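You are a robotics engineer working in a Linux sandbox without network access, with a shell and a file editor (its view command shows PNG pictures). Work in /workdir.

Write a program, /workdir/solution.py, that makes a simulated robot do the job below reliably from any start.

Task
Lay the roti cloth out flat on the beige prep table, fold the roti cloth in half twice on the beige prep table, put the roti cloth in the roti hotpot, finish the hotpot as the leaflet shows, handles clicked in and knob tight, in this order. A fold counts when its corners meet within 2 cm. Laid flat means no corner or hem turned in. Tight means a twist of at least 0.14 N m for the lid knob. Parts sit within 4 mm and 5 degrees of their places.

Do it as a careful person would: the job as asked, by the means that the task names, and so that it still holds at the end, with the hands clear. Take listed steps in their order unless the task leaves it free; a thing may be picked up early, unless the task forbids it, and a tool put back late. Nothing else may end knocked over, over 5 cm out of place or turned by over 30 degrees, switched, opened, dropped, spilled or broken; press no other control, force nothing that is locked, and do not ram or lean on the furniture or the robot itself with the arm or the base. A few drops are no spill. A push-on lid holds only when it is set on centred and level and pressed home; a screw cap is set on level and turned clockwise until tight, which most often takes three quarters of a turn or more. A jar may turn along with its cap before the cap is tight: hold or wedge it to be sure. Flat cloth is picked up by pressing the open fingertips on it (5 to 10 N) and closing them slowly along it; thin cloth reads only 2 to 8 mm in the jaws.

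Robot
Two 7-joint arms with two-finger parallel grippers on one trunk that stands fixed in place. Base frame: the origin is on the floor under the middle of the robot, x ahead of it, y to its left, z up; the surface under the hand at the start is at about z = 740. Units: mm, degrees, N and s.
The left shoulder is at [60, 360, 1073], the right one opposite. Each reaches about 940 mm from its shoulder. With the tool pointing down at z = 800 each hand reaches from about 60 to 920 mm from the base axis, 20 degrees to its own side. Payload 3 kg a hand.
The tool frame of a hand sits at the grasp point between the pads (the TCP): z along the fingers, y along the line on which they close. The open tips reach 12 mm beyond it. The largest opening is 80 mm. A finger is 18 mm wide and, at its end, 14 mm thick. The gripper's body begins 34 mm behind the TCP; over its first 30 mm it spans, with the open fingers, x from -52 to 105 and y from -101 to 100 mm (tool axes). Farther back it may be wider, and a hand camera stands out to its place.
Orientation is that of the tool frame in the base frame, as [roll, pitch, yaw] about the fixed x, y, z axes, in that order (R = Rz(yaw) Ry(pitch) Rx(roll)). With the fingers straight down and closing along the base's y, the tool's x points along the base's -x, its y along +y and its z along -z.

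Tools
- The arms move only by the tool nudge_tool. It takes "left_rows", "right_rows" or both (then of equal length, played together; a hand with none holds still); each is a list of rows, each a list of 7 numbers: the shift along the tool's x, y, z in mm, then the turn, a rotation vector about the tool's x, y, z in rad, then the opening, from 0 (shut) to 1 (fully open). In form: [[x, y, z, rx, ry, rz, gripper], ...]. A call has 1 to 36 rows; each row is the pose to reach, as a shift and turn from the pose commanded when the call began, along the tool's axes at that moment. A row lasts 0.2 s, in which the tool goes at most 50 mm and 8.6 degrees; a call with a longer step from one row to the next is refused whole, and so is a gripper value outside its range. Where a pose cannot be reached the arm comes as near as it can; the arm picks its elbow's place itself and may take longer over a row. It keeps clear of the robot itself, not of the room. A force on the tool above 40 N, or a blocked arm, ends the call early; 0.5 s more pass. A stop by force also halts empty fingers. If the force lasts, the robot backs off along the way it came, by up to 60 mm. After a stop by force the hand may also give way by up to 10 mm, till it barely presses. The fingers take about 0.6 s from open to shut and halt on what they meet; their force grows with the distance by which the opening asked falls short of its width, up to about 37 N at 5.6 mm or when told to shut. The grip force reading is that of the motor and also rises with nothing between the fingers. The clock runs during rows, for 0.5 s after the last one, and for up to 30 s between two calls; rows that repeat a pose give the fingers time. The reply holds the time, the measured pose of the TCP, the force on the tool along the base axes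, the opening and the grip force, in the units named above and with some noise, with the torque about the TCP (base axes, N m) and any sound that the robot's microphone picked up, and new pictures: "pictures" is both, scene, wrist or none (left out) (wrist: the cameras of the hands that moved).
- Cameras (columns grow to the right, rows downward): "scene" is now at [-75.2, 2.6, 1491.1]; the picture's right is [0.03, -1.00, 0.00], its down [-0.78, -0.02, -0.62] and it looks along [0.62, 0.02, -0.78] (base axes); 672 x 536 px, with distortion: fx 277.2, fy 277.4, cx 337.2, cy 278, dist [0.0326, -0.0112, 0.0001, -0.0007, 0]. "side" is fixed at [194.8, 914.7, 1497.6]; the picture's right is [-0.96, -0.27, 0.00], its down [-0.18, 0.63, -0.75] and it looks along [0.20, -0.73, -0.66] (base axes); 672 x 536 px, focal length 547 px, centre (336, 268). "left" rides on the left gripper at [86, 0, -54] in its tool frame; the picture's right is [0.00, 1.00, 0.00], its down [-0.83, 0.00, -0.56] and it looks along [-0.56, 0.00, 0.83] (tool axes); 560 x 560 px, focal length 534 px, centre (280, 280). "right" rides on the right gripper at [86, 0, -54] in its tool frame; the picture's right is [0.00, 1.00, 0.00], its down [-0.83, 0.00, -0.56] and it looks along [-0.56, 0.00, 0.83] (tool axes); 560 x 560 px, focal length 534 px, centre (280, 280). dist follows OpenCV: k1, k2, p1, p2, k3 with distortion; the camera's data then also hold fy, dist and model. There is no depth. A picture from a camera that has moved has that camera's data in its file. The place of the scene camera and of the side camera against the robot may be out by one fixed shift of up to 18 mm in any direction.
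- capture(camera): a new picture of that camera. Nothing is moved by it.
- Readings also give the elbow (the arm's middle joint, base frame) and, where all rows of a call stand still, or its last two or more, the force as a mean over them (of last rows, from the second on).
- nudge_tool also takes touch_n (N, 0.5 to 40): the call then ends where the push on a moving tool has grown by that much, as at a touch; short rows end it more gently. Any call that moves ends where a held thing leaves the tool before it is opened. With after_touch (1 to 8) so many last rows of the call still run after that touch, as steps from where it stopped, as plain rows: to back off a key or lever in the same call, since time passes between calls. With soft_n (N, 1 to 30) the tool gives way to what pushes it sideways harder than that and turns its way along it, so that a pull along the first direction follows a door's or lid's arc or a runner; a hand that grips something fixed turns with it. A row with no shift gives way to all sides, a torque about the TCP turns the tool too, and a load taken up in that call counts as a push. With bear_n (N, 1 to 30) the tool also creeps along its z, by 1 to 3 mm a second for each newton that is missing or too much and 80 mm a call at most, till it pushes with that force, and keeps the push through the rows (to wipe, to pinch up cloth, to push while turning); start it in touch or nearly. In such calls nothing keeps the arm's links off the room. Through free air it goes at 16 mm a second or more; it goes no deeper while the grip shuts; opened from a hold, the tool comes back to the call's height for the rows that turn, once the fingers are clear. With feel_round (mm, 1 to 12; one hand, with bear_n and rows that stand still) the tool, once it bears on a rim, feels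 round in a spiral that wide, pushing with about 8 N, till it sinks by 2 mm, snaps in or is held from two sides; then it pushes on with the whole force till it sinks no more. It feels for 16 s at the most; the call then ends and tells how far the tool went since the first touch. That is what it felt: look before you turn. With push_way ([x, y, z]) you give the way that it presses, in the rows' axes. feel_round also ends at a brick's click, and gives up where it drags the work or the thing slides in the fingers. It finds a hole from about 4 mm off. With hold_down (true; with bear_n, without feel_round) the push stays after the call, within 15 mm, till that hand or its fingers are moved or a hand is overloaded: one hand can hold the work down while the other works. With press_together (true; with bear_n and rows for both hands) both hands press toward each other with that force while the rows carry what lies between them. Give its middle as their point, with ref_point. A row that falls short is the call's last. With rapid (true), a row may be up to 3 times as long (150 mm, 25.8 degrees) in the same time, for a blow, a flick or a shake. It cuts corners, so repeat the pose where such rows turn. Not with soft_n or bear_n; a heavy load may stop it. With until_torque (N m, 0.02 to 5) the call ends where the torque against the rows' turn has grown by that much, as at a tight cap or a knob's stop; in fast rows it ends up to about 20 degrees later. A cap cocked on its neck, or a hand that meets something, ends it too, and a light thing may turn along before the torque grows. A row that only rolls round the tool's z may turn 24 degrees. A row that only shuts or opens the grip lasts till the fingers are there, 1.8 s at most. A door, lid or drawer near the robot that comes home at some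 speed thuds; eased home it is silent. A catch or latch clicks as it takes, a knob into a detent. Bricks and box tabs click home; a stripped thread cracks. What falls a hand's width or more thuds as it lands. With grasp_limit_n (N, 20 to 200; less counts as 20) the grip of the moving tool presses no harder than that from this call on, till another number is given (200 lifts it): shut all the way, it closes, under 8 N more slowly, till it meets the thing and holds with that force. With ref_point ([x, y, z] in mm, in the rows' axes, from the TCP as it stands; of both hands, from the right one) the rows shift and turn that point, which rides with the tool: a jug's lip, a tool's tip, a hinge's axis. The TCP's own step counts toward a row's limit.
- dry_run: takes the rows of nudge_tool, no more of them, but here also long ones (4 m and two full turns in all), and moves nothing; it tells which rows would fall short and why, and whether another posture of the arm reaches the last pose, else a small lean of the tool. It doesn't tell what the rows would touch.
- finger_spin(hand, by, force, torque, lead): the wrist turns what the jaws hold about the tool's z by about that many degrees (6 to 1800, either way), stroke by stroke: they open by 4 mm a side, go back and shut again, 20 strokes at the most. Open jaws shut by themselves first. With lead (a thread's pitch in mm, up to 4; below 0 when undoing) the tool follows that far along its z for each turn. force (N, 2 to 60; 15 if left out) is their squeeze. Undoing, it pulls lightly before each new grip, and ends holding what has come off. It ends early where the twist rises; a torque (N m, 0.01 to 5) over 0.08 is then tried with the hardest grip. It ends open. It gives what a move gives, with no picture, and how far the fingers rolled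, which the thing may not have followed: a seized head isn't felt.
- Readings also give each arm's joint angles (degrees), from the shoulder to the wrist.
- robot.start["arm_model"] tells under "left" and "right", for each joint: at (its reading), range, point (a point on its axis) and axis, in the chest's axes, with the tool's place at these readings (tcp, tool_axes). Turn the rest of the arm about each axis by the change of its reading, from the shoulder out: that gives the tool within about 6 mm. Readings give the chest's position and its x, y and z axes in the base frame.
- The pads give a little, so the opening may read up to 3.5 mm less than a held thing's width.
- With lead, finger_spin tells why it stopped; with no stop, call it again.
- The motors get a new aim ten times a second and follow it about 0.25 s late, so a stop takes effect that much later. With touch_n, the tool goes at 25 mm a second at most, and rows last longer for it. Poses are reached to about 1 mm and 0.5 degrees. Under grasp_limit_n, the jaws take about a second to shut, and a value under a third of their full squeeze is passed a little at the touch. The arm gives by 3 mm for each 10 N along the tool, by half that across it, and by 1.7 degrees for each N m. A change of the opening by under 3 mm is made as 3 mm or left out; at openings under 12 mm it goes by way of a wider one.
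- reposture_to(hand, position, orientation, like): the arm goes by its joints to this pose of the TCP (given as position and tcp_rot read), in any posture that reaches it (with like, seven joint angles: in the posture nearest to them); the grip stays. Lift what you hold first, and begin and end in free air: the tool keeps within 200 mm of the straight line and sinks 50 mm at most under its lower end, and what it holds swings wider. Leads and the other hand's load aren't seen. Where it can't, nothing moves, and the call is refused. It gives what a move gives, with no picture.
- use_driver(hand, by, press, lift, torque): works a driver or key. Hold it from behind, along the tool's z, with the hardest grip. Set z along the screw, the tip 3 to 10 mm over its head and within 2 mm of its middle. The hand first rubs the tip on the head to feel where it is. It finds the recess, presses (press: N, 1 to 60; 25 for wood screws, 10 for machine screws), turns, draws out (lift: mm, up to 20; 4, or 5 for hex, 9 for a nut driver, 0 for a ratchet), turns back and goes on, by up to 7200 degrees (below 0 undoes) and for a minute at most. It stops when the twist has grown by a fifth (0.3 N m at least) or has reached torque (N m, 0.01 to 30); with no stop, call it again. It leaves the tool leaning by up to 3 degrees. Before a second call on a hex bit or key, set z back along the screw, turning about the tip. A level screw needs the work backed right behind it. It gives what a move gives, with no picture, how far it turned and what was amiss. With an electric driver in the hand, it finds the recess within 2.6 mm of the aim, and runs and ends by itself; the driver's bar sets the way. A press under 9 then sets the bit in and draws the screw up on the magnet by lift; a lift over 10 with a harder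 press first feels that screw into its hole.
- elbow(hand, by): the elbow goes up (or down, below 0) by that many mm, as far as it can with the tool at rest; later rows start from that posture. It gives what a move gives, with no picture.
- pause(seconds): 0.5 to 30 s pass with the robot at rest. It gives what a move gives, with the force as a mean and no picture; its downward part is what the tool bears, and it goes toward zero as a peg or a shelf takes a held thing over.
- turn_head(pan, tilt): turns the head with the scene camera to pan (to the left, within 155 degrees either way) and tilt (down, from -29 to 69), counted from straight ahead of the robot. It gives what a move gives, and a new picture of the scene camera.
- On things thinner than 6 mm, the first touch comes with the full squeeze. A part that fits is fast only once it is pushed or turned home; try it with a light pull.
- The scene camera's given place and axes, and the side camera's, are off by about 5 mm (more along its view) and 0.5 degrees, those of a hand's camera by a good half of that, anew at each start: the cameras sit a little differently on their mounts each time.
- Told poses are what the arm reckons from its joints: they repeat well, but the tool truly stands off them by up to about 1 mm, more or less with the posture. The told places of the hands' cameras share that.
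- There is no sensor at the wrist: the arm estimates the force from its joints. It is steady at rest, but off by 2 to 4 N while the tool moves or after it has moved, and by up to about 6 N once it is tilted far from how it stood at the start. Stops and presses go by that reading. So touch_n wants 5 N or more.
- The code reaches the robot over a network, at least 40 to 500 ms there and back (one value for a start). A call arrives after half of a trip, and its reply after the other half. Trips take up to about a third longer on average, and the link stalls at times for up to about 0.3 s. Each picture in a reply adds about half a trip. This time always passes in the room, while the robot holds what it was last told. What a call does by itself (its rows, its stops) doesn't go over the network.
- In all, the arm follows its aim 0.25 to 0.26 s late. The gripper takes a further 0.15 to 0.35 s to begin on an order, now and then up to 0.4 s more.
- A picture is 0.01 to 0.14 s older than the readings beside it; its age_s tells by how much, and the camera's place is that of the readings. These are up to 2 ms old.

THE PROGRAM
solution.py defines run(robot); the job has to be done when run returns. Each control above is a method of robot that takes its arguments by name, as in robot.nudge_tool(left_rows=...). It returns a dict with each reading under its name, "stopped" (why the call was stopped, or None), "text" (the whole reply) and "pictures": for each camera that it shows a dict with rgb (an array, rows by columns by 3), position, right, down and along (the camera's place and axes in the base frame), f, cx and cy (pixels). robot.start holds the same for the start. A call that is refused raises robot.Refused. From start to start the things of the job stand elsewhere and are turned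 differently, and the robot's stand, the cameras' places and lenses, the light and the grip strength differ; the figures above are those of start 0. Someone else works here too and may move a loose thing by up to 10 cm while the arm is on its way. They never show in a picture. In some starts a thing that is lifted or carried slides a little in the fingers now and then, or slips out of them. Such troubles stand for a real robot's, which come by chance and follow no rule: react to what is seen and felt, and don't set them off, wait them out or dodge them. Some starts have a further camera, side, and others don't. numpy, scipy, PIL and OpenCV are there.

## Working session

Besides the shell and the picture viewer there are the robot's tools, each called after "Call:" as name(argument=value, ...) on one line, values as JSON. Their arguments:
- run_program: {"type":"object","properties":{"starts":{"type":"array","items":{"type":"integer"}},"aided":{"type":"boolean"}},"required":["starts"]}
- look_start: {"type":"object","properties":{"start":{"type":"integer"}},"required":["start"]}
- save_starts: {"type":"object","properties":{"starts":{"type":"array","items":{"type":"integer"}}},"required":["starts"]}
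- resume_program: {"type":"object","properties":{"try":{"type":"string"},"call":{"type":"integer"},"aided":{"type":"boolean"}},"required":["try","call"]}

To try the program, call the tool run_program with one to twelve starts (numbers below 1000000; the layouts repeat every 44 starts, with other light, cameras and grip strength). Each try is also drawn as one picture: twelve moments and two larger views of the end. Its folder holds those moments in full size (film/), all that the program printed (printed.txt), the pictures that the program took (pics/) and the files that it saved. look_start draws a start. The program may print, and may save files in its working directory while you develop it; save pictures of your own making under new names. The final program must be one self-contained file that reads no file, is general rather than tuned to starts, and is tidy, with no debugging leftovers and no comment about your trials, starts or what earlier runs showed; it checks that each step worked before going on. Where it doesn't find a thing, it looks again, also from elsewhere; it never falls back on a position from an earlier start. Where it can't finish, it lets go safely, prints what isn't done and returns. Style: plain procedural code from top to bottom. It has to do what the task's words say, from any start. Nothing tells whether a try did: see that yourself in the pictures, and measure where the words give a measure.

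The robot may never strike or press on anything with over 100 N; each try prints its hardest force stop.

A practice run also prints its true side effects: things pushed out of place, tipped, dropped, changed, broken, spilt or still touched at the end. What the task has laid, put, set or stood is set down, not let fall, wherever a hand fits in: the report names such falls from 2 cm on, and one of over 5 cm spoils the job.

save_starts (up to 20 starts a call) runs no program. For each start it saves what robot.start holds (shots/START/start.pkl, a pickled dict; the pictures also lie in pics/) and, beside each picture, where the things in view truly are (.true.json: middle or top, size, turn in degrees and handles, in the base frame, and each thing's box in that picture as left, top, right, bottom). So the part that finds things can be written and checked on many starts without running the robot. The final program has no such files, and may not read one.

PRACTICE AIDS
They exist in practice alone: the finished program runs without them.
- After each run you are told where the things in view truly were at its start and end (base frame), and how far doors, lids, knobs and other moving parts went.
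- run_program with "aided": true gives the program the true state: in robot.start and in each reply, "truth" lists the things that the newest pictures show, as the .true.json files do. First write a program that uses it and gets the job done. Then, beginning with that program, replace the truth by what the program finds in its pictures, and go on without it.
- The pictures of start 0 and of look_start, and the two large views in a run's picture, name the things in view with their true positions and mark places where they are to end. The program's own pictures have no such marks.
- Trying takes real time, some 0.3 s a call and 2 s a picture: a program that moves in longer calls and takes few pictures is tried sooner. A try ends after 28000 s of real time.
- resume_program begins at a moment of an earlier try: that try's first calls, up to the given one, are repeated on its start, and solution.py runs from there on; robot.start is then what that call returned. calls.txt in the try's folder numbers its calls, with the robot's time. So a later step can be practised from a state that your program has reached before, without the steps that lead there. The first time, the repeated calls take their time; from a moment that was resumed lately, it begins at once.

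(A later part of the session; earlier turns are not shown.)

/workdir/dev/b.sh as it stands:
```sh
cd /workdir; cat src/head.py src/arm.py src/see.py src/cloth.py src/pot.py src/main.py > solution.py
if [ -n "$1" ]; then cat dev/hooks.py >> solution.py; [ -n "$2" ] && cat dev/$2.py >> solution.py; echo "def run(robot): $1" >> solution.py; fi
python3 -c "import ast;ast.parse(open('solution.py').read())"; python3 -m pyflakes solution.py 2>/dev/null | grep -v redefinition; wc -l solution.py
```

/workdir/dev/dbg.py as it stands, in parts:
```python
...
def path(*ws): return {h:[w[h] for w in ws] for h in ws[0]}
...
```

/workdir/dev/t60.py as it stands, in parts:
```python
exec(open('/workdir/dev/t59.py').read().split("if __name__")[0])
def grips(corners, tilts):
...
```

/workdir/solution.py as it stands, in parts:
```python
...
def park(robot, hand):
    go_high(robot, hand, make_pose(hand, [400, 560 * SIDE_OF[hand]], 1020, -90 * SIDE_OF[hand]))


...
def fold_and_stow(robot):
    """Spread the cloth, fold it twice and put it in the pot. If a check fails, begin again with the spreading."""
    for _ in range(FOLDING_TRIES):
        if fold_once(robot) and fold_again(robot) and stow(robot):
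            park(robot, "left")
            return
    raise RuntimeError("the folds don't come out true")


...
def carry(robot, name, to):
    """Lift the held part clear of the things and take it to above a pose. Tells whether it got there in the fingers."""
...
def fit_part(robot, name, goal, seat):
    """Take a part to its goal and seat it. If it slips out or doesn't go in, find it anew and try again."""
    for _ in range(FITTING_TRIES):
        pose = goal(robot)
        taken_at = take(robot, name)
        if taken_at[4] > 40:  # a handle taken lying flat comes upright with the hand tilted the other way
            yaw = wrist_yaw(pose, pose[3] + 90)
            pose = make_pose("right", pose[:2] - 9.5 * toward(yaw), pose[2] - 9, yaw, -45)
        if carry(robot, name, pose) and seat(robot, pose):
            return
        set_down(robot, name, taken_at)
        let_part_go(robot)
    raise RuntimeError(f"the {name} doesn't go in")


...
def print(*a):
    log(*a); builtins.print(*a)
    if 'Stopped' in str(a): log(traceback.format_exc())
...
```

Call:
run_program(starts=[280,324,267,277], aided=true)

```text
start 280: the program ran to its end; ended at 215 s after 76 calls; force stops 0; side effects: none; picture: runs/107_start280/film.png
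truly, at the start (base frame, mm): roti cloth middle [696.0, 238.0, 755.0], its own corners [[586.0, 252.0, 741.0], [688.0, 285.0, 741.0], [826.0, 284.0, 741.0], [729.0, 120.0, 741.0]], 35% lying open; beige prep table top [795.0, -80.0, 740.0], turned -90.0 degrees; roti hotpot top [617.0, 20.0, 752.0], turned 145.0 degrees; roti hotpot middle [617.0, 20.0, 775.0], turned 145.0 degrees; hotpot lid middle [625.0, -593.0, 758.0], turned -160.0 degrees; lid knob middle [536.0, -298.0, 758.0], turned -90.0 degrees; hotpot handle middle [584.0, -298.0, 778.0], turned -90.0 degrees; hotpot handle middle [648.0, -298.0, 778.0], turned -90.0 degrees; handle tray middle [596.0, -298.0, 750.0], turned -90.0 degrees; hotpot leaflet middle [930.0, 85.0, 873.0], turned -91.0 degrees
truly, at the end (base frame, mm): roti cloth middle [496.0, 399.0, 742.0], its own corners [[562.0, 540.0, 741.0], [563.0, 263.0, 741.0], [556.0, 259.0, 741.0], [557.0, 536.0, 741.0]], 53% lying open; beige prep table top [795.0, -80.0, 740.0], turned -90.0 degrees; roti hotpot top [617.0, 20.0, 752.0], turned 145.0 degrees; roti hotpot middle [617.0, 20.0, 775.0], turned 145.0 degrees; hotpot lid middle [625.0, -593.0, 758.0], turned -160.0 degrees; lid knob middle [536.0, -298.0, 758.0], turned -90.0 degrees; hotpot handle middle [584.0, -298.0, 778.0], turned -90.0 degrees; hotpot handle middle [648.0, -298.0, 778.0], turned -90.0 degrees; handle tray middle [596.0, -298.0, 750.0], turned -90.0 degrees

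start 324: the program ran to its end; ended at 186 s after 65 calls; force stops 0; side effects: none; picture: runs/107_start324/film.png
truly, at the start (base frame, mm): roti cloth middle [696.0, 238.0, 755.0], its own corners [[586.0, 252.0, 741.0], [688.0, 285.0, 741.0], [826.0, 284.0, 741.0], [729.0, 120.0, 741.0]], 35% lying open; beige prep table top [795.0, -80.0, 740.0], turned -90.0 degrees; roti hotpot top [617.0, 20.0, 752.0], turned 145.0 degrees; roti hotpot middle [617.0, 20.0, 775.0], turned 145.0 degrees; hotpot lid middle [625.0, -593.0, 758.0], turned -160.0 degrees; lid knob middle [536.0, -298.0, 758.0], turned -90.0 degrees; hotpot handle middle [584.0, -298.0, 778.0], turned -90.0 degrees; hotpot handle middle [648.0, -298.0, 778.0], turned -90.0 degrees; handle tray middle [596.0, -298.0, 750.0], turned -90.0 degrees
truly, at the end (base frame, mm): roti cloth middle [495.0, 399.0, 742.0], its own corners [[562.0, 537.0, 741.0], [560.0, 261.0, 742.0], [557.0, 263.0, 741.0], [554.0, 537.0, 741.0]], 53% lying open; beige prep table top [795.0, -80.0, 740.0], turned -90.0 degrees; roti hotpot top [617.0, 20.0, 752.0], turned 145.0 degrees; roti hotpot middle [617.0, 20.0, 775.0], turned 145.0 degrees; hotpot lid middle [625.0, -593.0, 758.0], turned -160.0 degrees; lid knob middle [536.0, -298.0, 758.0], turned -90.0 degrees; hotpot handle middle [584.0, -298.0, 778.0], turned -90.0 degrees; hotpot handle middle [648.0, -298.0, 778.0], turned -90.0 degrees; handle tray middle [596.0, -298.0, 750.0], turned -90.0 degrees

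start 267: the program ran to its end; ended at 167 s after 64 calls; force stops 0; side effects: none; picture: runs/107_start267/film.png
truly, at the start (base frame, mm): roti cloth middle [624.0, 141.0, 755.0], its own corners [[542.0, 174.0, 741.0], [634.0, 204.0, 741.0], [758.0, 169.0, 747.0], [700.0, 97.0, 756.0]], 26% lying open; beige prep table top [795.0, -130.0, 740.0], turned -90.0 degrees; roti hotpot top [611.0, -31.0, 752.0], turned -100.0 degrees; roti hotpot middle [611.0, -31.0, 775.0], turned -100.0 degrees; hotpot lid middle [685.0, -647.0, 758.0], turned -152.0 degrees; lid knob middle [508.0, -288.0, 758.0], turned -99.0 degrees; hotpot handle middle [556.0, -296.0, 778.0], turned -99.0 degrees; hotpot handle middle [619.0, -306.0, 778.0], turned -99.0 degrees; handle tray middle [567.0, -298.0, 750.0], turned -99.0 degrees
truly, at the end (base frame, mm): roti cloth middle [492.0, 351.0, 742.0], its own corners [[556.0, 486.0, 753.0], [558.0, 215.0, 741.0], [551.0, 210.0, 741.0], [551.0, 485.0, 741.0]], 51% lying open; beige prep table top [795.0, -130.0, 740.0], turned -90.0 degrees; roti hotpot top [611.0, -31.0, 752.0], turned -100.0 degrees; roti hotpot middle [611.0, -31.0, 775.0], turned -100.0 degrees; hotpot lid middle [685.0, -647.0, 758.0], turned -152.0 degrees; lid knob middle [508.0, -288.0, 758.0], turned -99.0 degrees; hotpot handle middle [556.0, -296.0, 778.0], turned -99.0 degrees; hotpot handle middle [619.0, -306.0, 778.0], turned -99.0 degrees; handle tray middle [567.0, -298.0, 750.0], turned -99.0 degrees

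start 277: the program ran to its end; ended at 174 s after 62 calls; force stops 0; side effects: none; picture: runs/107_start277/film.png
truly, at the start (base frame, mm): roti cloth middle [597.0, 242.0, 757.0], its own corners [[490.0, 256.0, 741.0], [597.0, 293.0, 741.0], [724.0, 276.0, 741.0], [570.0, 204.0, 741.0]], 32% lying open; beige prep table top [745.0, -80.0, 740.0], turned -90.0 degrees; roti hotpot top [525.0, 4.0, 752.0], turned -156.0 degrees; roti hotpot middle [525.0, 4.0, 775.0], turned -156.0 degrees; hotpot lid middle [570.0, -635.0, 758.0], turned 163.0 degrees; lid knob middle [493.0, -287.0, 758.0], turned -89.0 degrees; hotpot handle middle [541.0, -286.0, 778.0], turned -89.0 degrees; hotpot handle middle [605.0, -285.0, 778.0], turned -89.0 degrees; handle tray middle [553.0, -286.0, 750.0], turned -89.0 degrees
truly, at the end (base frame, mm): roti cloth middle [548.0, 493.0, 741.0], its own corners [[552.0, 687.0, 741.0], [738.0, 494.0, 741.0], [543.0, 303.0, 741.0], [358.0, 501.0, 741.0]], 100% lying open; beige prep table top [745.0, -80.0, 740.0], turned -90.0 degrees; roti hotpot top [525.0, 4.0, 752.0], turned -156.0 degrees; roti hotpot middle [525.0, 4.0, 775.0], turned -156.0 degrees; hotpot lid middle [570.0, -635.0, 758.0], turned 163.0 degrees; lid knob middle [493.0, -287.0, 758.0], turned -89.0 degrees; hotpot handle middle [541.0, -286.0, 778.0], turned -89.0 degrees; hotpot handle middle [605.0, -285.0, 778.0], turned -89.0 degrees; handle tray middle [553.0, -286.0, 750.0], turned -89.0 degrees
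```

```bash
cd /workdir; for s in 280 324 267 277; do echo == $s; sed -n '/forced/,$p' runs/107_start$s/log.txt | grep -v '^ *[0-9]* *spread\|-> \[\[' | tail -22 | cut -c1-210; done
```

```text
== 280
    65    #10 cloth a=0.36 [540,493] P96 W100 P86 box [242.7,151.6,5.5] ('[[495,362,741],[530,512,741],[608,617,741],[622,453,741]]', 0.38, 787.0) (call 25)
    96    slide [557,577,70] [611,360,-90] gap 28 
    99    #12 cloth a=0.51 [612,487] P100 D92 P74 W100 box [188.3,305,-116.6] ('[[596,662,741],[724,544,741],[593,307,741],[545,511,741]]', 0.54, 764.0) (call 34)
   126    slide [670,499,0] [609,359,-90] gap 80 
   129    #14 cloth a=0.99 [583,492] P100 D100 P100 W100 box [273.7,279.3,-291.8] ('[[758,567,741],[656,309,741],[406,415,741],[504,668,741]]', 1.0, 748.0) (call 43)
   150    slide [556,476,-157] [601,462,-90] gap 80 
   154    #16 cloth a=0.98 [602,494] P100 D100 P100 W92 box [273.7,276.2,-227.4] ('[[609,686,741],[793,488,741],[595,299,741],[408,502,741]]', 1.0, 747.0) (call 52)
   154   square_up (call 52)
   157    #17 cloth a=0.98 [602,494] P100 D100 P100 W99 box [274,276.4,-227.5] ('[[609,686,741],[793,488,741],[595,299,741],[408,502,741]]', 1.0, 747.0) (call 54)
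   157   square_up (call 54)
   161    #18 cloth a=0.98 [601,494] P100 D100 P100 W100 box [273.6,276.2,-227.4] ('[[609,686,741],[793,488,741],[595,299,741],[408,502,741]]', 1.0, 747.0) (call 56)
   161   square_up (call 56)
   175    slide [570,446,-90] [484,386,-133] gap 80 
   178    #20 cloth a=1.00 [541,406] P100 D100 P100 W100 box [274.7,275.8,-267.2] ('[[670,549,741],[684,276,741],[409,260,741],[400,535,741]]', 1.0, 746.0) (call 64)
   178   pinch {right:[548.3,287.3,756.4,92.5,-15,0] left:[538,523.2,755,-87.5,0,0]} (call 64)
   192    -> True gaps 2.1 2.1
   200   let_cloth_go (call 69)
   211   fold_is_true (call 74)
   214    #21 cloth a=0.50 [495,402] P99 D100 P100 W100 box [275.9,137.4,0.3] ('[[562,540,741],[563,263,741],[556,259,741],[557,536,741]]', 0.53, 755.0) (call 76)
   214    -> True gaps 79.6 50.0
   214   -> True gaps 79.6 50.0
   214  END cpu 12 {left:[0.2,-2.4,2.6] right:[0,0,0]}
== 324
    32  forced None
    32  fold_once (call 15)
    34    #8 cloth a=0.33 [716,232] W69 W100 P59 box [166.1,227.6,-38.8] ('[[586,252,741],[688,285,741],[826,284,741],[729,120,741]]', 0.35, 800.0) (call 17)
    52    slide [791,237,0] [576,560,0] gap 52 
    57    #10 cloth a=0.40 [535,486] W100 P76 box [237.2,161.8,10.9] ('[[498,356,741],[508,522,742],[604,614,741],[628,455,741]]', 0.41, 784.0) (call 25)
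    84    slide [548,567,70] [612,365,-90] gap 28 
    89    #13 cloth a=0.56 [614,465] P100 P100 W100 box [199.4,304.3,-123.9] ('[[639,648,750],[743,521,741],[585,300,741],[491,476,741]]', 0.58, 767.0) (call 36)
   112    slide [679,464,-11] [607,356,-90] gap 80 
   116    #15 cloth a=0.99 [585,476] P100 D100 P100 W100 box [280.1,272.5,-196.4] ('[[754,568,741],[674,306,741],[416,389,741],[495,647,741]]', 1.0, 747.0) (call 45)
   116   square_up (call 45)
   128    slide [558,423,-90] [530,330,-74] gap 80 
   132    #17 cloth a=0.99 [542,390] P100 D100 P100 W100 box [279.7,272.8,-180.3] ('[[682,523,741],[677,252,741],[404,257,741],[411,531,741]]', 1.0, 747.0) (call 53)
   132   pinch {right:[542.5,271.5,756,89.4,-10,0] left:[545,506,755,-90.6,0,0]} (call 53)
   166    -> True gaps 1.9 2.0
   173   let_cloth_go (call 58)
   183   fold_is_true (call 63)
   186    #18 cloth a=0.50 [492,399] P100 D100 P100 W100 box [277.1,137.7,0.2] ('[[562,537,741],[560,261,742],[557,263,741],[554,537,741]]', 0.53, 755.0) (call 65)
   186    -> True gaps 80.0 49.6
   186   -> True gaps 80.0 49.6
   186  END cpu 10 {left:[-0.3,-0.9,2.6] right:[0,0,0]}
== 267
    33  forced -20
    33  fold_once (call 15)
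    35    #8 cloth a=0.25 [625,147] W91 P93 P76 box [104.9,245.2,-4.5] ('[[542,174,741],[634,204,741],[758,169,747],[700,97,756]]', 0.26, 785.0) (call 17)
    51    slide [575,172,-90] [590,515,-90] gap 80 
    55    #10 cloth a=0.41 [645,462] W100 P77 W59 W53 box [149.5,259.7,-26.8] ('[[539,521,741],[651,544,741],[787,475,741],[681,384,748]]', 0.42, 781.0) (call 25)
    80    slide [726,446,0] [578,314,-90] gap 52 
    84    #12 cloth a=0.72 [570,440] P100 D94 D76 P100 box [248.4,296.4,-119.3] ('[[549,627,741],[714,507,741],[606,253,741],[425,452,741]]', 0.74, 760.0) (call 34)
   108    slide [654,461,-3] [619,310,-90] gap 80 
   112    #14 cloth a=0.99 [595,434] P100 D100 P100 W100 box [277.9,272.7,-202.8] ('[[771,505,753],[669,254,741],[417,360,741],[528,611,741]]', 1.0, 753.0) (call 43)
   112   square_up (call 43)
   125    slide [555,391,-90] [543,344,-67] gap 80 
   129    #16 cloth a=0.98 [564,399] P100 D100 P100 W100 box [274.5,272.6,-182.3] ('[[704,526,753],[695,257,741],[427,263,741],[439,538,741]]', 1.0, 753.0) (call 51)
   129   pinch {right:[560.1,278.1,756.7,87.4,-20,0] left:[570.9,513.9,755,-92.6,0,0]} (call 51)
   143    -> True gaps 1.8 2.1
   151   let_cloth_go (call 56)
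   162    reposture right [21.1,-34.4,-50.2,148.9,-30.1,58.6,-97] [-15.4,-23.9,-15,150.7,-7.7,52.7,-114.7]
   164   fold_is_true (call 62)
   166    #17 cloth a=0.50 [488,352] P94 D100 P99 W96 box [276.9,137.7,-0.3] ('[[556,486,753],[558,215,741],[551,210,741],[551,485,741]]', 0.51, 755.0) (call 64)
   166    -> True gaps 80.1 50.1
   166   -> True gaps 80.1 50.1
   166  END cpu 9 {left:[-0.5,2.3,6.7] right:[0,0,0]}
== 277
    42    #8 cloth a=0.30 [614,237] W100 W87 P79 D72 box [130.6,245.3,-13.6] ('[[490,256,741],[597,293,741],[724,276,741],[570,204,741]]', 0.32, 802.0) (call 17)
    63    slide [683,242,30] [533,562,30] gap 28 
    69    #10 cloth a=0.29 [502,494] D78 D51 W100 W76 box [232.9,139.4,-37.9] ('[[473,366,741],[442,498,741],[567,607,741],[512,435,741]]', 0.31, 796.0) (call 25)
    98    slide [531,574,60] [560,348,-90] gap 28 
   102    #12 cloth a=0.62 [567,500] P100 D100 D84 W100 box [303.9,245.2,-146.5] ('[[575,692,741],[695,533,741],[544,309,741],[483,572,741]]', 0.64, 758.0) (call 34)
   128    slide [628,493,1] [537,368,-90] gap 80 
   132    #14 cloth a=0.99 [521,488] P100 D100 P100 W100 box [277.7,274.6,-209.2] ('[[707,542,741],[576,301,741],[343,439,741],[472,673,741]]', 1.0, 748.0) (call 43)
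   132   square_up (call 43)
   135    #15 cloth a=0.99 [521,488] P100 D100 P100 W99 box [278.2,273.7,-208.7] ('[[707,542,741],[576,301,741],[343,439,741],[472,673,741]]', 1.0, 748.0) (call 45)
   157    slide [494,481,-164] [544,459,-90] gap 80 
   161    #17 cloth a=0.98 [545,494] W99 P100 D100 P100 box [275.6,274.5,-136.3] ('[[552,687,741],[738,494,741],[543,303,741],[358,501,741]]', 1.0, 747.0) (call 54)
   161   square_up (call 54)
   164    #18 cloth a=0.98 [545,494] P100 D100 P100 W100 box [276.4,274.4,-136.5] ('[[552,687,741],[738,494,741],[543,303,741],[358,501,741]]', 1.0, 747.0) (call 56)
   164   square_up (call 56)
   167    #19 cloth a=0.98 [545,493] P100 D100 P100 W99 box [275.8,274.7,-136.2] ('[[552,687,741],[738,494,741],[543,303,741],[358,501,741]]', 1.0, 747.0) (call 58)
   167   square_up (call 58)
   170    #20 cloth a=0.98 [545,494] P100 D100 P100 W100 box [275.3,274.6,-136.2] ('[[552,687,741],[738,494,741],[543,303,741],[358,501,741]]', 1.0, 747.0) (call 60)
   170   square_up (call 60)
   173    #21 cloth a=0.98 [545,493] P100 D100 P100 W100 box [276,275.1,-136.2] ('[[552,687,741],[738,494,741],[543,303,741],[358,501,741]]', 1.0, 747.0) (call 62)
   173   square_up (call 62)
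   173   -> False gaps 79.6 80.0
   173  END cpu 13 {left:[-0.4,1.5,0.4] right:[0,0,0]}
```

```bash
cd /workdir && python3 - <<'E'
import sys
sys.path.insert(0,'/workdir/dev'); from ed import *
sub('cloth','''            park(robot, "left")
            return
    raise RuntimeError("the folds''','''            park(robot, "left")
            return
        print("The cloth is not as it should be, so it is spread and folded anew.")
    raise RuntimeError("the folds''')
sub('pot','''        if carry(robot, name, pose) and seat(robot, pose):
            return
        set_down''','''        carried = carry(robot, name, pose)
        if carried and seat(robot, pose):
            return
        print(f"The {name} {'is not seated' if carried else 'did not arrive in the fingers'}, so it is taken anew.")
        set_down''')
E
sh dev/b.sh; python3 dev/lint.py; python3 -c "import ast;ast.parse(open('/workdir/solution.py').read())"; grep -c 'DEV HOOKS\|pickle\|open(' solution.py; cp solution.py old/solution_108.py; cp -r src old/src_108; python3 -c "print([s%44 for s in (368,309,311,313,317,320,322,328,331,335,338,342)])"
```

```text
1481 solution.py
unused top set()
long []
0
[16, 1, 3, 5, 9, 12, 14, 20, 23, 27, 30, 34]
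```

Call:
run_program(starts=[368,309,311,313,317,320,322,328,331,335,338,342], aided=false)

```text
start 368: the program ran to its end; ended at 618 s after 262 calls; force stops 0; side effects: none; picture: runs/108_start368/film.png
truly, at the start (base frame, mm): roti cloth middle [696.0, 238.0, 755.0], its own corners [[586.0, 252.0, 741.0], [688.0, 285.0, 741.0], [826.0, 284.0, 741.0], [729.0, 120.0, 741.0]], 35% lying open; beige prep table top [795.0, -80.0, 740.0], turned -90.0 degrees; roti hotpot top [617.0, 20.0, 752.0], turned 145.0 degrees; roti hotpot middle [617.0, 20.0, 775.0], turned 145.0 degrees; hotpot lid middle [625.0, -593.0, 758.0], turned -160.0 degrees; lid knob middle [536.0, -298.0, 758.0], turned -90.0 degrees; hotpot handle middle [584.0, -298.0, 778.0], turned -90.0 degrees; hotpot handle middle [648.0, -298.0, 778.0], turned -90.0 degrees; handle tray middle [596.0, -298.0, 750.0], turned -90.0 degrees
truly, at the end (base frame, mm): roti cloth middle [596.0, 4.0, 755.0], its own corners [[532.0, 71.0, 757.0], [530.0, 69.0, 754.0], [532.0, 71.0, 753.0], [535.0, 66.0, 758.0]], 27% lying open; beige prep table top [795.0, -80.0, 740.0], turned -90.0 degrees; roti hotpot top [599.0, 7.0, 752.0], turned 144.0 degrees; roti hotpot middle [599.0, 7.0, 775.0], turned 144.0 degrees; hotpot lid middle [600.0, 9.0, 821.0], turned -81.0 degrees; lid knob middle [600.0, 9.0, 845.0], turned -10.0 degrees; hotpot handle middle [686.0, 128.0, 813.0], turned -36.0 degrees; hotpot handle middle [511.0, -113.0, 813.0], turned -36.0 degrees; handle tray middle [596.0, -298.0, 750.0], turned -90.0 degrees
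The handle did not arrive in the fingers, so it is taken anew.
The cloth lies folded in the hotpot, and the hotpot is finished.

start 309: the program ran to its end; ended at 619 s after 259 calls; force stops 0; side effects: none; picture: runs/108_start309/film.png
truly, at the start (base frame, mm): roti cloth middle [619.0, 146.0, 754.0], its own corners [[537.0, 171.0, 741.0], [633.0, 205.0, 741.0], [769.0, 177.0, 741.0], [629.0, 73.0, 742.0]], 34% lying open; beige prep table top [745.0, -180.0, 740.0], turned -90.0 degrees; roti hotpot top [572.0, -145.0, 752.0], turned -91.0 degrees; roti hotpot middle [572.0, -145.0, 775.0], turned -91.0 degrees; hotpot lid middle [613.0, -685.0, 758.0], turned 37.0 degrees; lid knob middle [446.0, -397.0, 758.0], turned -90.0 degrees; hotpot handle middle [494.0, -397.0, 778.0], turned -90.0 degrees; hotpot handle middle [558.0, -397.0, 778.0], turned -90.0 degrees; handle tray middle [506.0, -397.0, 750.0], turned -90.0 degrees; hotpot leaflet middle [888.0, 20.0, 873.0], turned -85.0 degrees
truly, at the end (base frame, mm): roti cloth middle [573.0, -140.0, 754.0], its own corners [[512.0, -72.0, 758.0], [514.0, -71.0, 753.0], [511.0, -80.0, 759.0], [512.0, -73.0, 758.0]], 27% lying open; beige prep table top [745.0, -180.0, 740.0], turned -90.0 degrees; roti hotpot top [575.0, -145.0, 752.0], turned -92.0 degrees; roti hotpot middle [575.0, -145.0, 775.0], turned -92.0 degrees; hotpot lid middle [576.0, -144.0, 821.0], turned 97.0 degrees; lid knob middle [576.0, -144.0, 845.0], turned -31.0 degrees; hotpot handle middle [426.0, -140.0, 813.0], turned -92.0 degrees; hotpot handle middle [724.0, -149.0, 813.0], turned -92.0 degrees; handle tray middle [506.0, -397.0, 750.0], turned -90.0 degrees
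The cloth lies folded in the hotpot, and the hotpot is finished.

start 311: the program ran to its end; ended at 807 s after 331 calls; force stops 0; side effects: none; picture: runs/108_start311/film.png
truly, at the start (base frame, mm): roti cloth middle [624.0, 142.0, 755.0], its own corners [[542.0, 174.0, 741.0], [634.0, 204.0, 741.0], [758.0, 170.0, 747.0], [700.0, 97.0, 756.0]], 26% lying open; beige prep table top [795.0, -130.0, 740.0], turned -90.0 degrees; roti hotpot top [611.0, -30.0, 752.0], turned -100.0 degrees; roti hotpot middle [611.0, -30.0, 775.0], turned -100.0 degrees; hotpot lid middle [685.0, -647.0, 758.0], turned -152.0 degrees; lid knob middle [508.0, -288.0, 758.0], turned -99.0 degrees; hotpot handle middle [556.0, -296.0, 778.0], turned -99.0 degrees; hotpot handle middle [619.0, -306.0, 778.0], turned -99.0 degrees; handle tray middle [568.0, -298.0, 750.0], turned -99.0 degrees
truly, at the end (base frame, mm): roti cloth middle [617.0, -26.0, 755.0], its own corners [[564.0, 35.0, 767.0], [561.0, 46.0, 759.0], [563.0, 48.0, 754.0], [567.0, 46.0, 753.0]], 27% lying open; beige prep table top [795.0, -130.0, 740.0], turned -90.0 degrees; roti hotpot top [618.0, -30.0, 752.0], turned -107.0 degrees; roti hotpot middle [618.0, -30.0, 775.0], turned -107.0 degrees; hotpot lid middle [620.0, -30.0, 821.0], turned -101.0 degrees; lid knob middle [620.0, -30.0, 845.0], turned -48.0 degrees; hotpot handle middle [475.0, 12.0, 813.0], turned -107.0 degrees; hotpot handle middle [761.0, -73.0, 813.0], turned -107.0 degrees; handle tray middle [568.0, -298.0, 750.0], turned -99.0 degrees
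The cloth is not as it should be, so it is spread and folded anew.
The cloth lies folded in the hotpot, and the hotpot is finished.

start 313: the program ran to its end; ended at 626 s after 252 calls; force stops 0; side effects: none; picture: runs/108_start313/film.png
truly, at the start (base frame, mm): roti cloth middle [552.0, 181.0, 753.0], its own corners [[446.0, 172.0, 741.0], [514.0, 250.0, 741.0], [675.0, 265.0, 741.0], [617.0, 68.0, 741.0]], 39% lying open; beige prep table top [645.0, -130.0, 740.0], turned -90.0 degrees; roti hotpot top [472.0, -31.0, 752.0], turned -146.0 degrees; roti hotpot middle [472.0, -31.0, 775.0], turned -146.0 degrees; hotpot lid middle [458.0, -643.0, 758.0], turned -175.0 degrees; lid knob middle [399.0, -344.0, 758.0], turned -97.0 degrees; hotpot handle middle [446.0, -349.0, 778.0], turned -97.0 degrees; hotpot handle middle [510.0, -357.0, 778.0], turned -97.0 degrees; handle tray middle [458.0, -351.0, 750.0], turned -97.0 degrees; hotpot leaflet middle [804.0, 44.0, 873.0], turned -90.0 degrees
truly, at the end (base frame, mm): roti cloth middle [471.0, -34.0, 755.0], its own corners [[407.0, 32.0, 755.0], [410.0, 36.0, 753.0], [415.0, 37.0, 753.0], [408.0, 25.0, 756.0]], 27% lying open; beige prep table top [645.0, -130.0, 740.0], turned -90.0 degrees; roti hotpot top [474.0, -31.0, 752.0], turned -146.0 degrees; roti hotpot middle [474.0, -31.0, 775.0], turned -146.0 degrees; hotpot lid middle [475.0, -31.0, 821.0], turned -95.0 degrees; lid knob middle [475.0, -31.0, 845.0], turned -16.0 degrees; hotpot handle middle [556.0, -155.0, 813.0], turned -147.0 degrees; hotpot handle middle [391.0, 93.0, 813.0], turned -146.0 degrees; handle tray middle [458.0, -351.0, 750.0], turned -97.0 degrees
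The cloth lies folded in the hotpot, and the hotpot is finished.

start 317: the program ran to its end; ended at 577 s after 250 calls; force stops 1, the hardest at 40 N; side effects: none; picture: runs/108_start317/film.png
truly, at the start (base frame, mm): roti cloth middle [487.0, 201.0, 756.0], its own corners [[405.0, 233.0, 741.0], [507.0, 265.0, 741.0], [633.0, 204.0, 741.0], [472.0, 124.0, 740.0]], 31% lying open; beige prep table top [645.0, -80.0, 740.0], turned -90.0 degrees; roti hotpot top [432.0, -3.0, 752.0], turned -126.0 degrees; roti hotpot middle [432.0, -3.0, 775.0], turned -126.0 degrees; hotpot lid middle [488.0, -641.0, 758.0], turned -47.0 degrees; lid knob middle [396.0, -289.0, 758.0], turned -86.0 degrees; hotpot handle middle [444.0, -286.0, 778.0], turned -86.0 degrees; hotpot handle middle [508.0, -281.0, 778.0], turned -86.0 degrees; handle tray middle [456.0, -285.0, 750.0], turned -86.0 degrees; hotpot leaflet middle [755.0, 54.0, 873.0], turned -90.0 degrees
truly, at the end (base frame, mm): roti cloth middle [430.0, -9.0, 755.0], its own corners [[372.0, 58.0, 753.0], [365.0, 51.0, 755.0], [364.0, 58.0, 754.0], [369.0, 57.0, 753.0]], 27% lying open; beige prep table top [645.0, -80.0, 740.0], turned -90.0 degrees; roti hotpot top [433.0, -4.0, 752.0], turned -126.0 degrees; roti hotpot middle [433.0, -4.0, 775.0], turned -126.0 degrees; hotpot lid middle [432.0, -3.0, 821.0], turned 27.0 degrees; lid knob middle [432.0, -3.0, 845.0], turned -11.0 degrees; hotpot handle middle [311.0, 83.0, 813.0], turned -125.0 degrees; hotpot handle middle [554.0, -90.0, 813.0], turned -126.0 degrees; handle tray middle [456.0, -285.0, 750.0], turned -86.0 degrees
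The cloth lies folded in the hotpot, and the hotpot is finished.

start 320: the program ran to its end; ended at 656 s after 277 calls; force stops 0; side effects: none; picture: runs/108_start320/film.png
truly, at the start (base frame, mm): roti cloth middle [462.0, 198.0, 756.0], its own corners [[377.0, 229.0, 741.0], [458.0, 263.0, 741.0], [615.0, 233.0, 741.0], [445.0, 137.0, 741.0]], 36% lying open; beige prep table top [695.0, -130.0, 740.0], turned -90.0 degrees; roti hotpot top [531.0, -64.0, 752.0], turned 64.0 degrees; roti hotpot middle [531.0, -64.0, 775.0], turned 64.0 degrees; hotpot lid middle [551.0, -644.0, 758.0], turned 173.0 degrees; lid knob middle [429.0, -354.0, 758.0], turned -80.0 degrees; hotpot handle middle [476.0, -346.0, 778.0], turned -80.0 degrees; hotpot handle middle [539.0, -334.0, 778.0], turned -80.0 degrees; handle tray middle [488.0, -343.0, 750.0], turned -80.0 degrees; hotpot leaflet middle [859.0, 13.0, 873.0], turned -94.0 degrees
truly, at the end (base frame, mm): roti cloth middle [534.0, -50.0, 755.0], its own corners [[474.0, 4.0, 753.0], [472.0, 24.0, 754.0], [478.0, 33.0, 753.0], [473.0, 3.0, 753.0]], 28% lying open; beige prep table top [695.0, -130.0, 740.0], turned -90.0 degrees; roti hotpot top [532.0, -63.0, 752.0], turned 60.0 degrees; roti hotpot middle [532.0, -63.0, 775.0], turned 60.0 degrees; hotpot lid middle [533.0, -61.0, 821.0], turned -126.0 degrees; lid knob middle [533.0, -61.0, 845.0], turned -12.0 degrees; hotpot handle middle [661.0, -137.0, 813.0], turned -120.0 degrees; hotpot handle middle [403.0, 12.0, 813.0], turned -120.0 degrees; handle tray middle [488.0, -343.0, 750.0], turned -80.0 degrees
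The cloth lies folded in the hotpot, and the hotpot is finished.

start 322: the program ran to its end; ended at 578 s after 255 calls; force stops 0; side effects: none; picture: runs/108_start322/film.png
truly, at the start (base frame, mm): roti cloth middle [462.0, 83.0, 757.0], its own corners [[378.0, 107.0, 741.0], [496.0, 131.0, 741.0], [607.0, 115.0, 741.0], [461.0, 22.0, 741.0]], 29% lying open; beige prep table top [695.0, -180.0, 740.0], turned -90.0 degrees; roti hotpot top [531.0, -106.0, 752.0], turned 132.0 degrees; roti hotpot middle [531.0, -106.0, 775.0], turned 132.0 degrees; hotpot lid middle [530.0, -651.0, 758.0], turned 27.0 degrees; lid knob middle [435.0, -400.0, 758.0], turned -90.0 degrees; hotpot handle middle [483.0, -400.0, 778.0], turned -90.0 degrees; hotpot handle middle [547.0, -400.0, 778.0], turned -90.0 degrees; handle tray middle [495.0, -400.0, 750.0], turned -90.0 degrees; hotpot leaflet middle [860.0, -43.0, 873.0], turned -89.0 degrees
truly, at the end (base frame, mm): roti cloth middle [529.0, -107.0, 755.0], its own corners [[472.0, -36.0, 753.0], [465.0, -47.0, 755.0], [469.0, -35.0, 754.0], [470.0, -40.0, 753.0]], 26% lying open; beige prep table top [695.0, -180.0, 740.0], turned -90.0 degrees; roti hotpot top [531.0, -106.0, 752.0], turned 131.0 degrees; roti hotpot middle [531.0, -106.0, 775.0], turned 131.0 degrees; hotpot lid middle [533.0, -105.0, 821.0], turned 90.0 degrees; lid knob middle [533.0, -105.0, 845.0], turned -27.0 degrees; hotpot handle middle [418.0, -203.0, 813.0], turned -49.0 degrees; hotpot handle middle [644.0, -8.0, 813.0], turned -49.0 degrees; handle tray middle [495.0, -400.0, 750.0], turned -90.0 degrees
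The cloth lies folded in the hotpot, and the hotpot is finished.

start 328: the program ran to its end; ended at 568 s after 255 calls; force stops 0; side effects: none; picture: runs/108_start328/film.png
truly, at the start (base frame, mm): roti cloth middle [582.0, 149.0, 756.0], its own corners [[505.0, 174.0, 741.0], [591.0, 188.0, 741.0], [735.0, 134.0, 741.0], [645.0, 172.0, 750.0]], 26% lying open; beige prep table top [795.0, -130.0, 740.0], turned -90.0 degrees; roti hotpot top [620.0, -55.0, 752.0], turned 111.0 degrees; roti hotpot middle [620.0, -55.0, 775.0], turned 111.0 degrees; hotpot lid middle [564.0, -646.0, 758.0], turned 50.0 degrees; lid knob middle [514.0, -338.0, 758.0], turned -95.0 degrees; hotpot handle middle [562.0, -342.0, 778.0], turned -95.0 degrees; hotpot handle middle [626.0, -348.0, 778.0], turned -95.0 degrees; handle tray middle [574.0, -343.0, 750.0], turned -95.0 degrees; hotpot leaflet middle [957.0, 45.0, 873.0], turned -86.0 degrees
truly, at the end (base frame, mm): roti cloth middle [619.0, -46.0, 754.0], its own corners [[558.0, 23.0, 754.0], [559.0, 23.0, 753.0], [557.0, 11.0, 756.0], [558.0, 20.0, 756.0]], 26% lying open; beige prep table top [795.0, -130.0, 740.0], turned -90.0 degrees; roti hotpot top [623.0, -51.0, 752.0], turned 110.0 degrees; roti hotpot middle [623.0, -51.0, 775.0], turned 110.0 degrees; hotpot lid middle [625.0, -51.0, 821.0], turned 102.0 degrees; lid knob middle [625.0, -51.0, 845.0], turned -44.0 degrees; hotpot handle middle [483.0, -102.0, 813.0], turned -70.0 degrees; hotpot handle middle [763.0, -1.0, 813.0], turned -70.0 degrees; handle tray middle [574.0, -343.0, 750.0], turned -95.0 degrees
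The cloth lies folded in the hotpot, and the hotpot is finished.

start 331: the program ran to its end; ended at 806 s after 331 calls; force stops 0; side effects: none; picture: runs/108_start331/film.png
truly, at the start (base frame, mm): roti cloth middle [531.0, 155.0, 755.0], its own corners [[433.0, 143.0, 741.0], [498.0, 200.0, 741.0], [632.0, 252.0, 741.0], [560.0, 66.0, 741.0]], 35% lying open; beige prep table top [695.0, -130.0, 740.0], turned -90.0 degrees; roti hotpot top [548.0, -54.0, 752.0], turned 108.0 degrees; roti hotpot middle [548.0, -54.0, 775.0], turned 108.0 degrees; hotpot lid middle [563.0, -615.0, 758.0], turned -19.0 degrees; lid knob middle [431.0, -356.0, 758.0], turned -83.0 degrees; hotpot handle middle [479.0, -350.0, 778.0], turned -83.0 degrees; hotpot handle middle [542.0, -343.0, 778.0], turned -83.0 degrees; handle tray middle [491.0, -349.0, 750.0], turned -83.0 degrees; hotpot leaflet middle [855.0, 30.0, 873.0], turned -90.0 degrees
truly, at the end (base frame, mm): roti cloth middle [533.0, 6.0, 754.0], its own corners [[462.0, 54.0, 759.0], [461.0, 65.0, 757.0], [465.0, 67.0, 754.0], [467.0, 63.0, 753.0]], 27% lying open; beige prep table top [695.0, -130.0, 740.0], turned -90.0 degrees; roti hotpot top [537.0, 2.0, 752.0], turned 116.0 degrees; roti hotpot middle [537.0, 2.0, 775.0], turned 116.0 degrees; hotpot lid middle [539.0, 3.0, 821.0], turned 39.0 degrees; lid knob middle [539.0, 3.0, 845.0], turned -162.0 degrees; hotpot handle middle [403.0, -63.0, 813.0], turned -64.0 degrees; hotpot handle middle [672.0, 66.0, 813.0], turned -65.0 degrees; handle tray middle [491.0, -349.0, 750.0], turned -84.0 degrees
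The handle is not seated, so it is taken anew.
The knob did not arrive in the fingers, so it is taken anew.
The cloth lies folded in the hotpot, and the hotpot is finished.

start 335: the program ran to its end; ended at 1790 s after 636 calls; force stops 0; side effects: none; picture: runs/108_start335/film.png
truly, at the start (base frame, mm): roti cloth middle [464.0, 150.0, 753.0], its own corners [[379.0, 170.0, 741.0], [462.0, 205.0, 741.0], [588.0, 172.0, 741.0], [540.0, 159.0, 783.0]], 28% lying open; roti hotpot top [539.0, -95.0, 752.0], turned -80.0 degrees; roti hotpot middle [539.0, -95.0, 775.0], turned -80.0 degrees; hotpot lid middle [484.0, -627.0, 758.0], turned -155.0 degrees; lid knob middle [431.0, -347.0, 758.0], turned -96.0 degrees; hotpot handle middle [479.0, -352.0, 778.0], turned -96.0 degrees; hotpot handle middle [543.0, -358.0, 778.0], turned -96.0 degrees; handle tray middle [491.0, -353.0, 750.0], turned -96.0 degrees; hotpot leaflet middle [859.0, 72.0, 873.0], turned -95.0 degrees
truly, at the end (base frame, mm): roti cloth middle [540.0, -102.0, 755.0], its own corners [[483.0, -33.0, 753.0], [479.0, -41.0, 764.0], [480.0, -40.0, 757.0], [479.0, -34.0, 756.0]], 27% lying open; beige prep table top [695.0, -130.0, 740.0], turned -90.0 degrees; roti hotpot top [544.0, -94.0, 752.0], turned -79.0 degrees; roti hotpot middle [544.0, -94.0, 775.0], turned -79.0 degrees; hotpot lid middle [546.0, -93.0, 821.0], turned -82.0 degrees; lid knob middle [546.0, -93.0, 845.0], turned -33.0 degrees; hotpot handle middle [398.0, -121.0, 813.0], turned -79.0 degrees; hotpot handle middle [691.0, -67.0, 813.0], turned -79.0 degrees; handle tray middle [491.0, -353.0, 750.0], turned -96.0 degrees
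The cloth is not as it should be, so it is spread and folded anew.
The cloth is not as it should be, so it is spread and folded anew.
The cloth lies folded in the hotpot, and the hotpot is finished.

start 338: the program ran to its end; ended at 684 s after 304 calls; force stops 0; side effects: none; picture: runs/108_start338/film.png
truly, at the start (base frame, mm): roti cloth middle [516.0, 201.0, 755.0], its own corners [[426.0, 215.0, 741.0], [517.0, 242.0, 741.0], [633.0, 257.0, 741.0], [560.0, 93.0, 741.0]], 31% lying open; beige prep table top [695.0, -80.0, 740.0], turned -90.0 degrees; roti hotpot top [453.0, -4.0, 752.0], turned 58.0 degrees; roti hotpot middle [453.0, -4.0, 775.0], turned 58.0 degrees; hotpot lid middle [460.0, -595.0, 758.0], turned 48.0 degrees; lid knob middle [402.0, -287.0, 758.0], turned -97.0 degrees; hotpot handle middle [449.0, -293.0, 778.0], turned -97.0 degrees; hotpot handle middle [513.0, -302.0, 778.0], turned -97.0 degrees; handle tray middle [461.0, -295.0, 750.0], turned -97.0 degrees; hotpot leaflet middle [853.0, 91.0, 873.0], turned -82.0 degrees
truly, at the end (base frame, mm): roti cloth middle [452.0, -11.0, 755.0], its own corners [[382.0, 48.0, 757.0], [381.0, 51.0, 756.0], [385.0, 55.0, 754.0], [399.0, 54.0, 753.0]], 27% lying open; beige prep table top [695.0, -80.0, 740.0], turned -90.0 degrees; roti hotpot top [453.0, -5.0, 752.0], turned 59.0 degrees; roti hotpot middle [453.0, -5.0, 775.0], turned 59.0 degrees; hotpot lid middle [455.0, -3.0, 821.0], turned 133.0 degrees; lid knob middle [455.0, -3.0, 845.0], turned -13.0 degrees; hotpot handle middle [580.0, -83.0, 813.0], turned -122.0 degrees; hotpot handle middle [326.0, 73.0, 813.0], turned -121.0 degrees; handle tray middle [461.0, -295.0, 750.0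], turned -97.0 degrees
The cloth lies folded in the hotpot, and the hotpot is finished.

start 342: the program ran to its end; ended at 639 s after 276 calls; force stops 0; side effects: none; picture: runs/108_start342/film.png
truly, at the start (base frame, mm): roti cloth middle [438.0, 228.0, 764.0], its own corners [[335.0, 233.0, 741.0], [433.0, 272.0, 741.0], [584.0, 278.0, 741.0], [410.0, 168.0, 803.0]], 31% lying open; beige prep table top [645.0, -30.0, 740.0], turned -90.0 degrees; roti hotpot top [485.0, 61.0, 752.0], turned 133.0 degrees; roti hotpot middle [485.0, 61.0, 775.0], turned 133.0 degrees; hotpot lid middle [503.0, -521.0, 758.0], turned 94.0 degrees; lid knob middle [348.0, -253.0, 758.0], turned -89.0 degrees; hotpot handle middle [396.0, -253.0, 778.0], turned -89.0 degrees; hotpot handle middle [460.0, -252.0, 778.0], turned -89.0 degrees; handle tray middle [408.0, -252.0, 750.0], turned -89.0 degrees; hotpot leaflet middle [813.0, 127.0, 873.0], turned -92.0 degrees
truly, at the end (base frame, mm): roti cloth middle [484.0, 67.0, 754.0], its own corners [[418.0, 125.0, 756.0], [420.0, 135.0, 756.0], [422.0, 135.0, 754.0], [425.0, 132.0, 753.0]], 27% lying open; beige prep table top [645.0, -30.0, 740.0], turned -90.0 degrees; roti hotpot top [490.0, 64.0, 752.0], turned 132.0 degrees; roti hotpot middle [490.0, 64.0, 775.0], turned 132.0 degrees; hotpot lid middle [492.0, 64.0, 821.0], turned 171.0 degrees; lid knob middle [492.0, 64.0, 845.0], turned 77.0 degrees; hotpot handle middle [600.0, 164.0, 813.0], turned -48.0 degrees; hotpot handle middle [380.0, -37.0, 813.0], turned -47.0 degrees; handle tray middle [408.0, -252.0, 750.0], turned -89.0 degrees
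The cloth is not as it should be, so it is spread and folded anew.
The cloth lies folded in the hotpot, and the hotpot is finished.
```

```bash
cd /workdir; python3 - <<'E'
import numpy as np
from scipy.spatial.distance import pdist
R={368:([[532,71,757],[530,69,754],[532,71,753],[535,66,758]],[599,7],[600,9]),309:([[512,-72,758],[514,-71,753],[511,-80,759],[512,-73,758]],[575,-145],[576,-144]),
311:([[564,35,767],[561,46,759],[563,48,754],[567,46,753]],[618,-30],[620,-30]),313:([[407,32,755],[410,36,753],[415,37,753],[408,25,756]],[474,-31],[475,-31]),
317:([[372,58,753],[365,51,755],[364,58,754],[369,57,753]],[433,-4],[432,-3]),320:([[474,4,753],[472,24,754],[478,33,753],[473,3,753]],[532,-63],[533,-61]),
322:([[472,-36,753],[465,-47,755],[469,-35,754],[470,-40,753]],[531,-106],[533,-105]),328:([[558,23,754],[559,23,753],[557,11,756],[558,20,756]],[623,-51],[625,-51]),
331:([[462,54,759],[461,65,757],[465,67,754],[467,63,753]],[537,2],[539,3]),335:([[483,-33,753],[479,-41,764],[480,-40,757],[479,-34,756]],[544,-94],[546,-93]),
338:([[382,48,757],[381,51,756],[385,55,754],[399,54,753]],[453,-5],[455,-3]),342:([[418,125,756],[420,135,756],[422,135,754],[425,132,753]],[490,64],[492,64])}
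for s,(c,p,l) in R.items(): print(s,'corners',round(pdist(c).max(),1),'lid off',round(np.hypot(*np.subtract(p,l)),1))
E
ls runs/108_start320/pics/*left.png | tail -16 | tr '\n' ' '; python3 - <<'E'
import glob,cv2,numpy as np,json
fs=sorted(glob.glob('/workdir/runs/108_start320/pics/*_left.png'))[-12:]
ims=[cv2.putText(cv2.resize(cv2.imread(f),(420,420)),f[-12:-9],(5,25),0,.8,(0,0,255),2) for f in fs]
cv2.imwrite('/workdir/pics/m320.png',np.vstack([np.hstack(ims[i:i+4]) for i in range(0,12,4)]))
E
```

```text
368 corners 7.7 lid off 2.2
309 corners 11.2 lid off 1.4
311 corners 18.4 lid off 2.0
313 corners 14.2 lid off 1.0
317 corners 10.1 lid off 1.4
320 corners 30.4 lid off 2.2
322 corners 13.2 lid off 2.2
328 corners 12.5 lid off 2.0
331 corners 14.2 lid off 2.2
335 corners 14.2 lid off 2.2
338 corners 18.5 lid off 2.8
342 corners 11.0 lid off 2.0
runs/108_start320/pics/095_left.png runs/108_start320/pics/099_left.png runs/108_start320/pics/104_left.png runs/108_start320/pics/119_left.png runs/108_start320/pics/121_left.png runs/108_start320/pics/125_left.png runs/108_start320/pics/130_left.png runs/108_start320/pics/140_left.png runs/108_start320/pics/142_left.png runs/108_start320/pics/144_left.png runs/108_start320/pics/148_left.png runs/108_start320/pics/154_left.png runs/108_start320/pics/157_left.png runs/108_start320/pics/162_left.png runs/108_start320/pics/168_left.png runs/108_start320/pics/174_left.png 
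```

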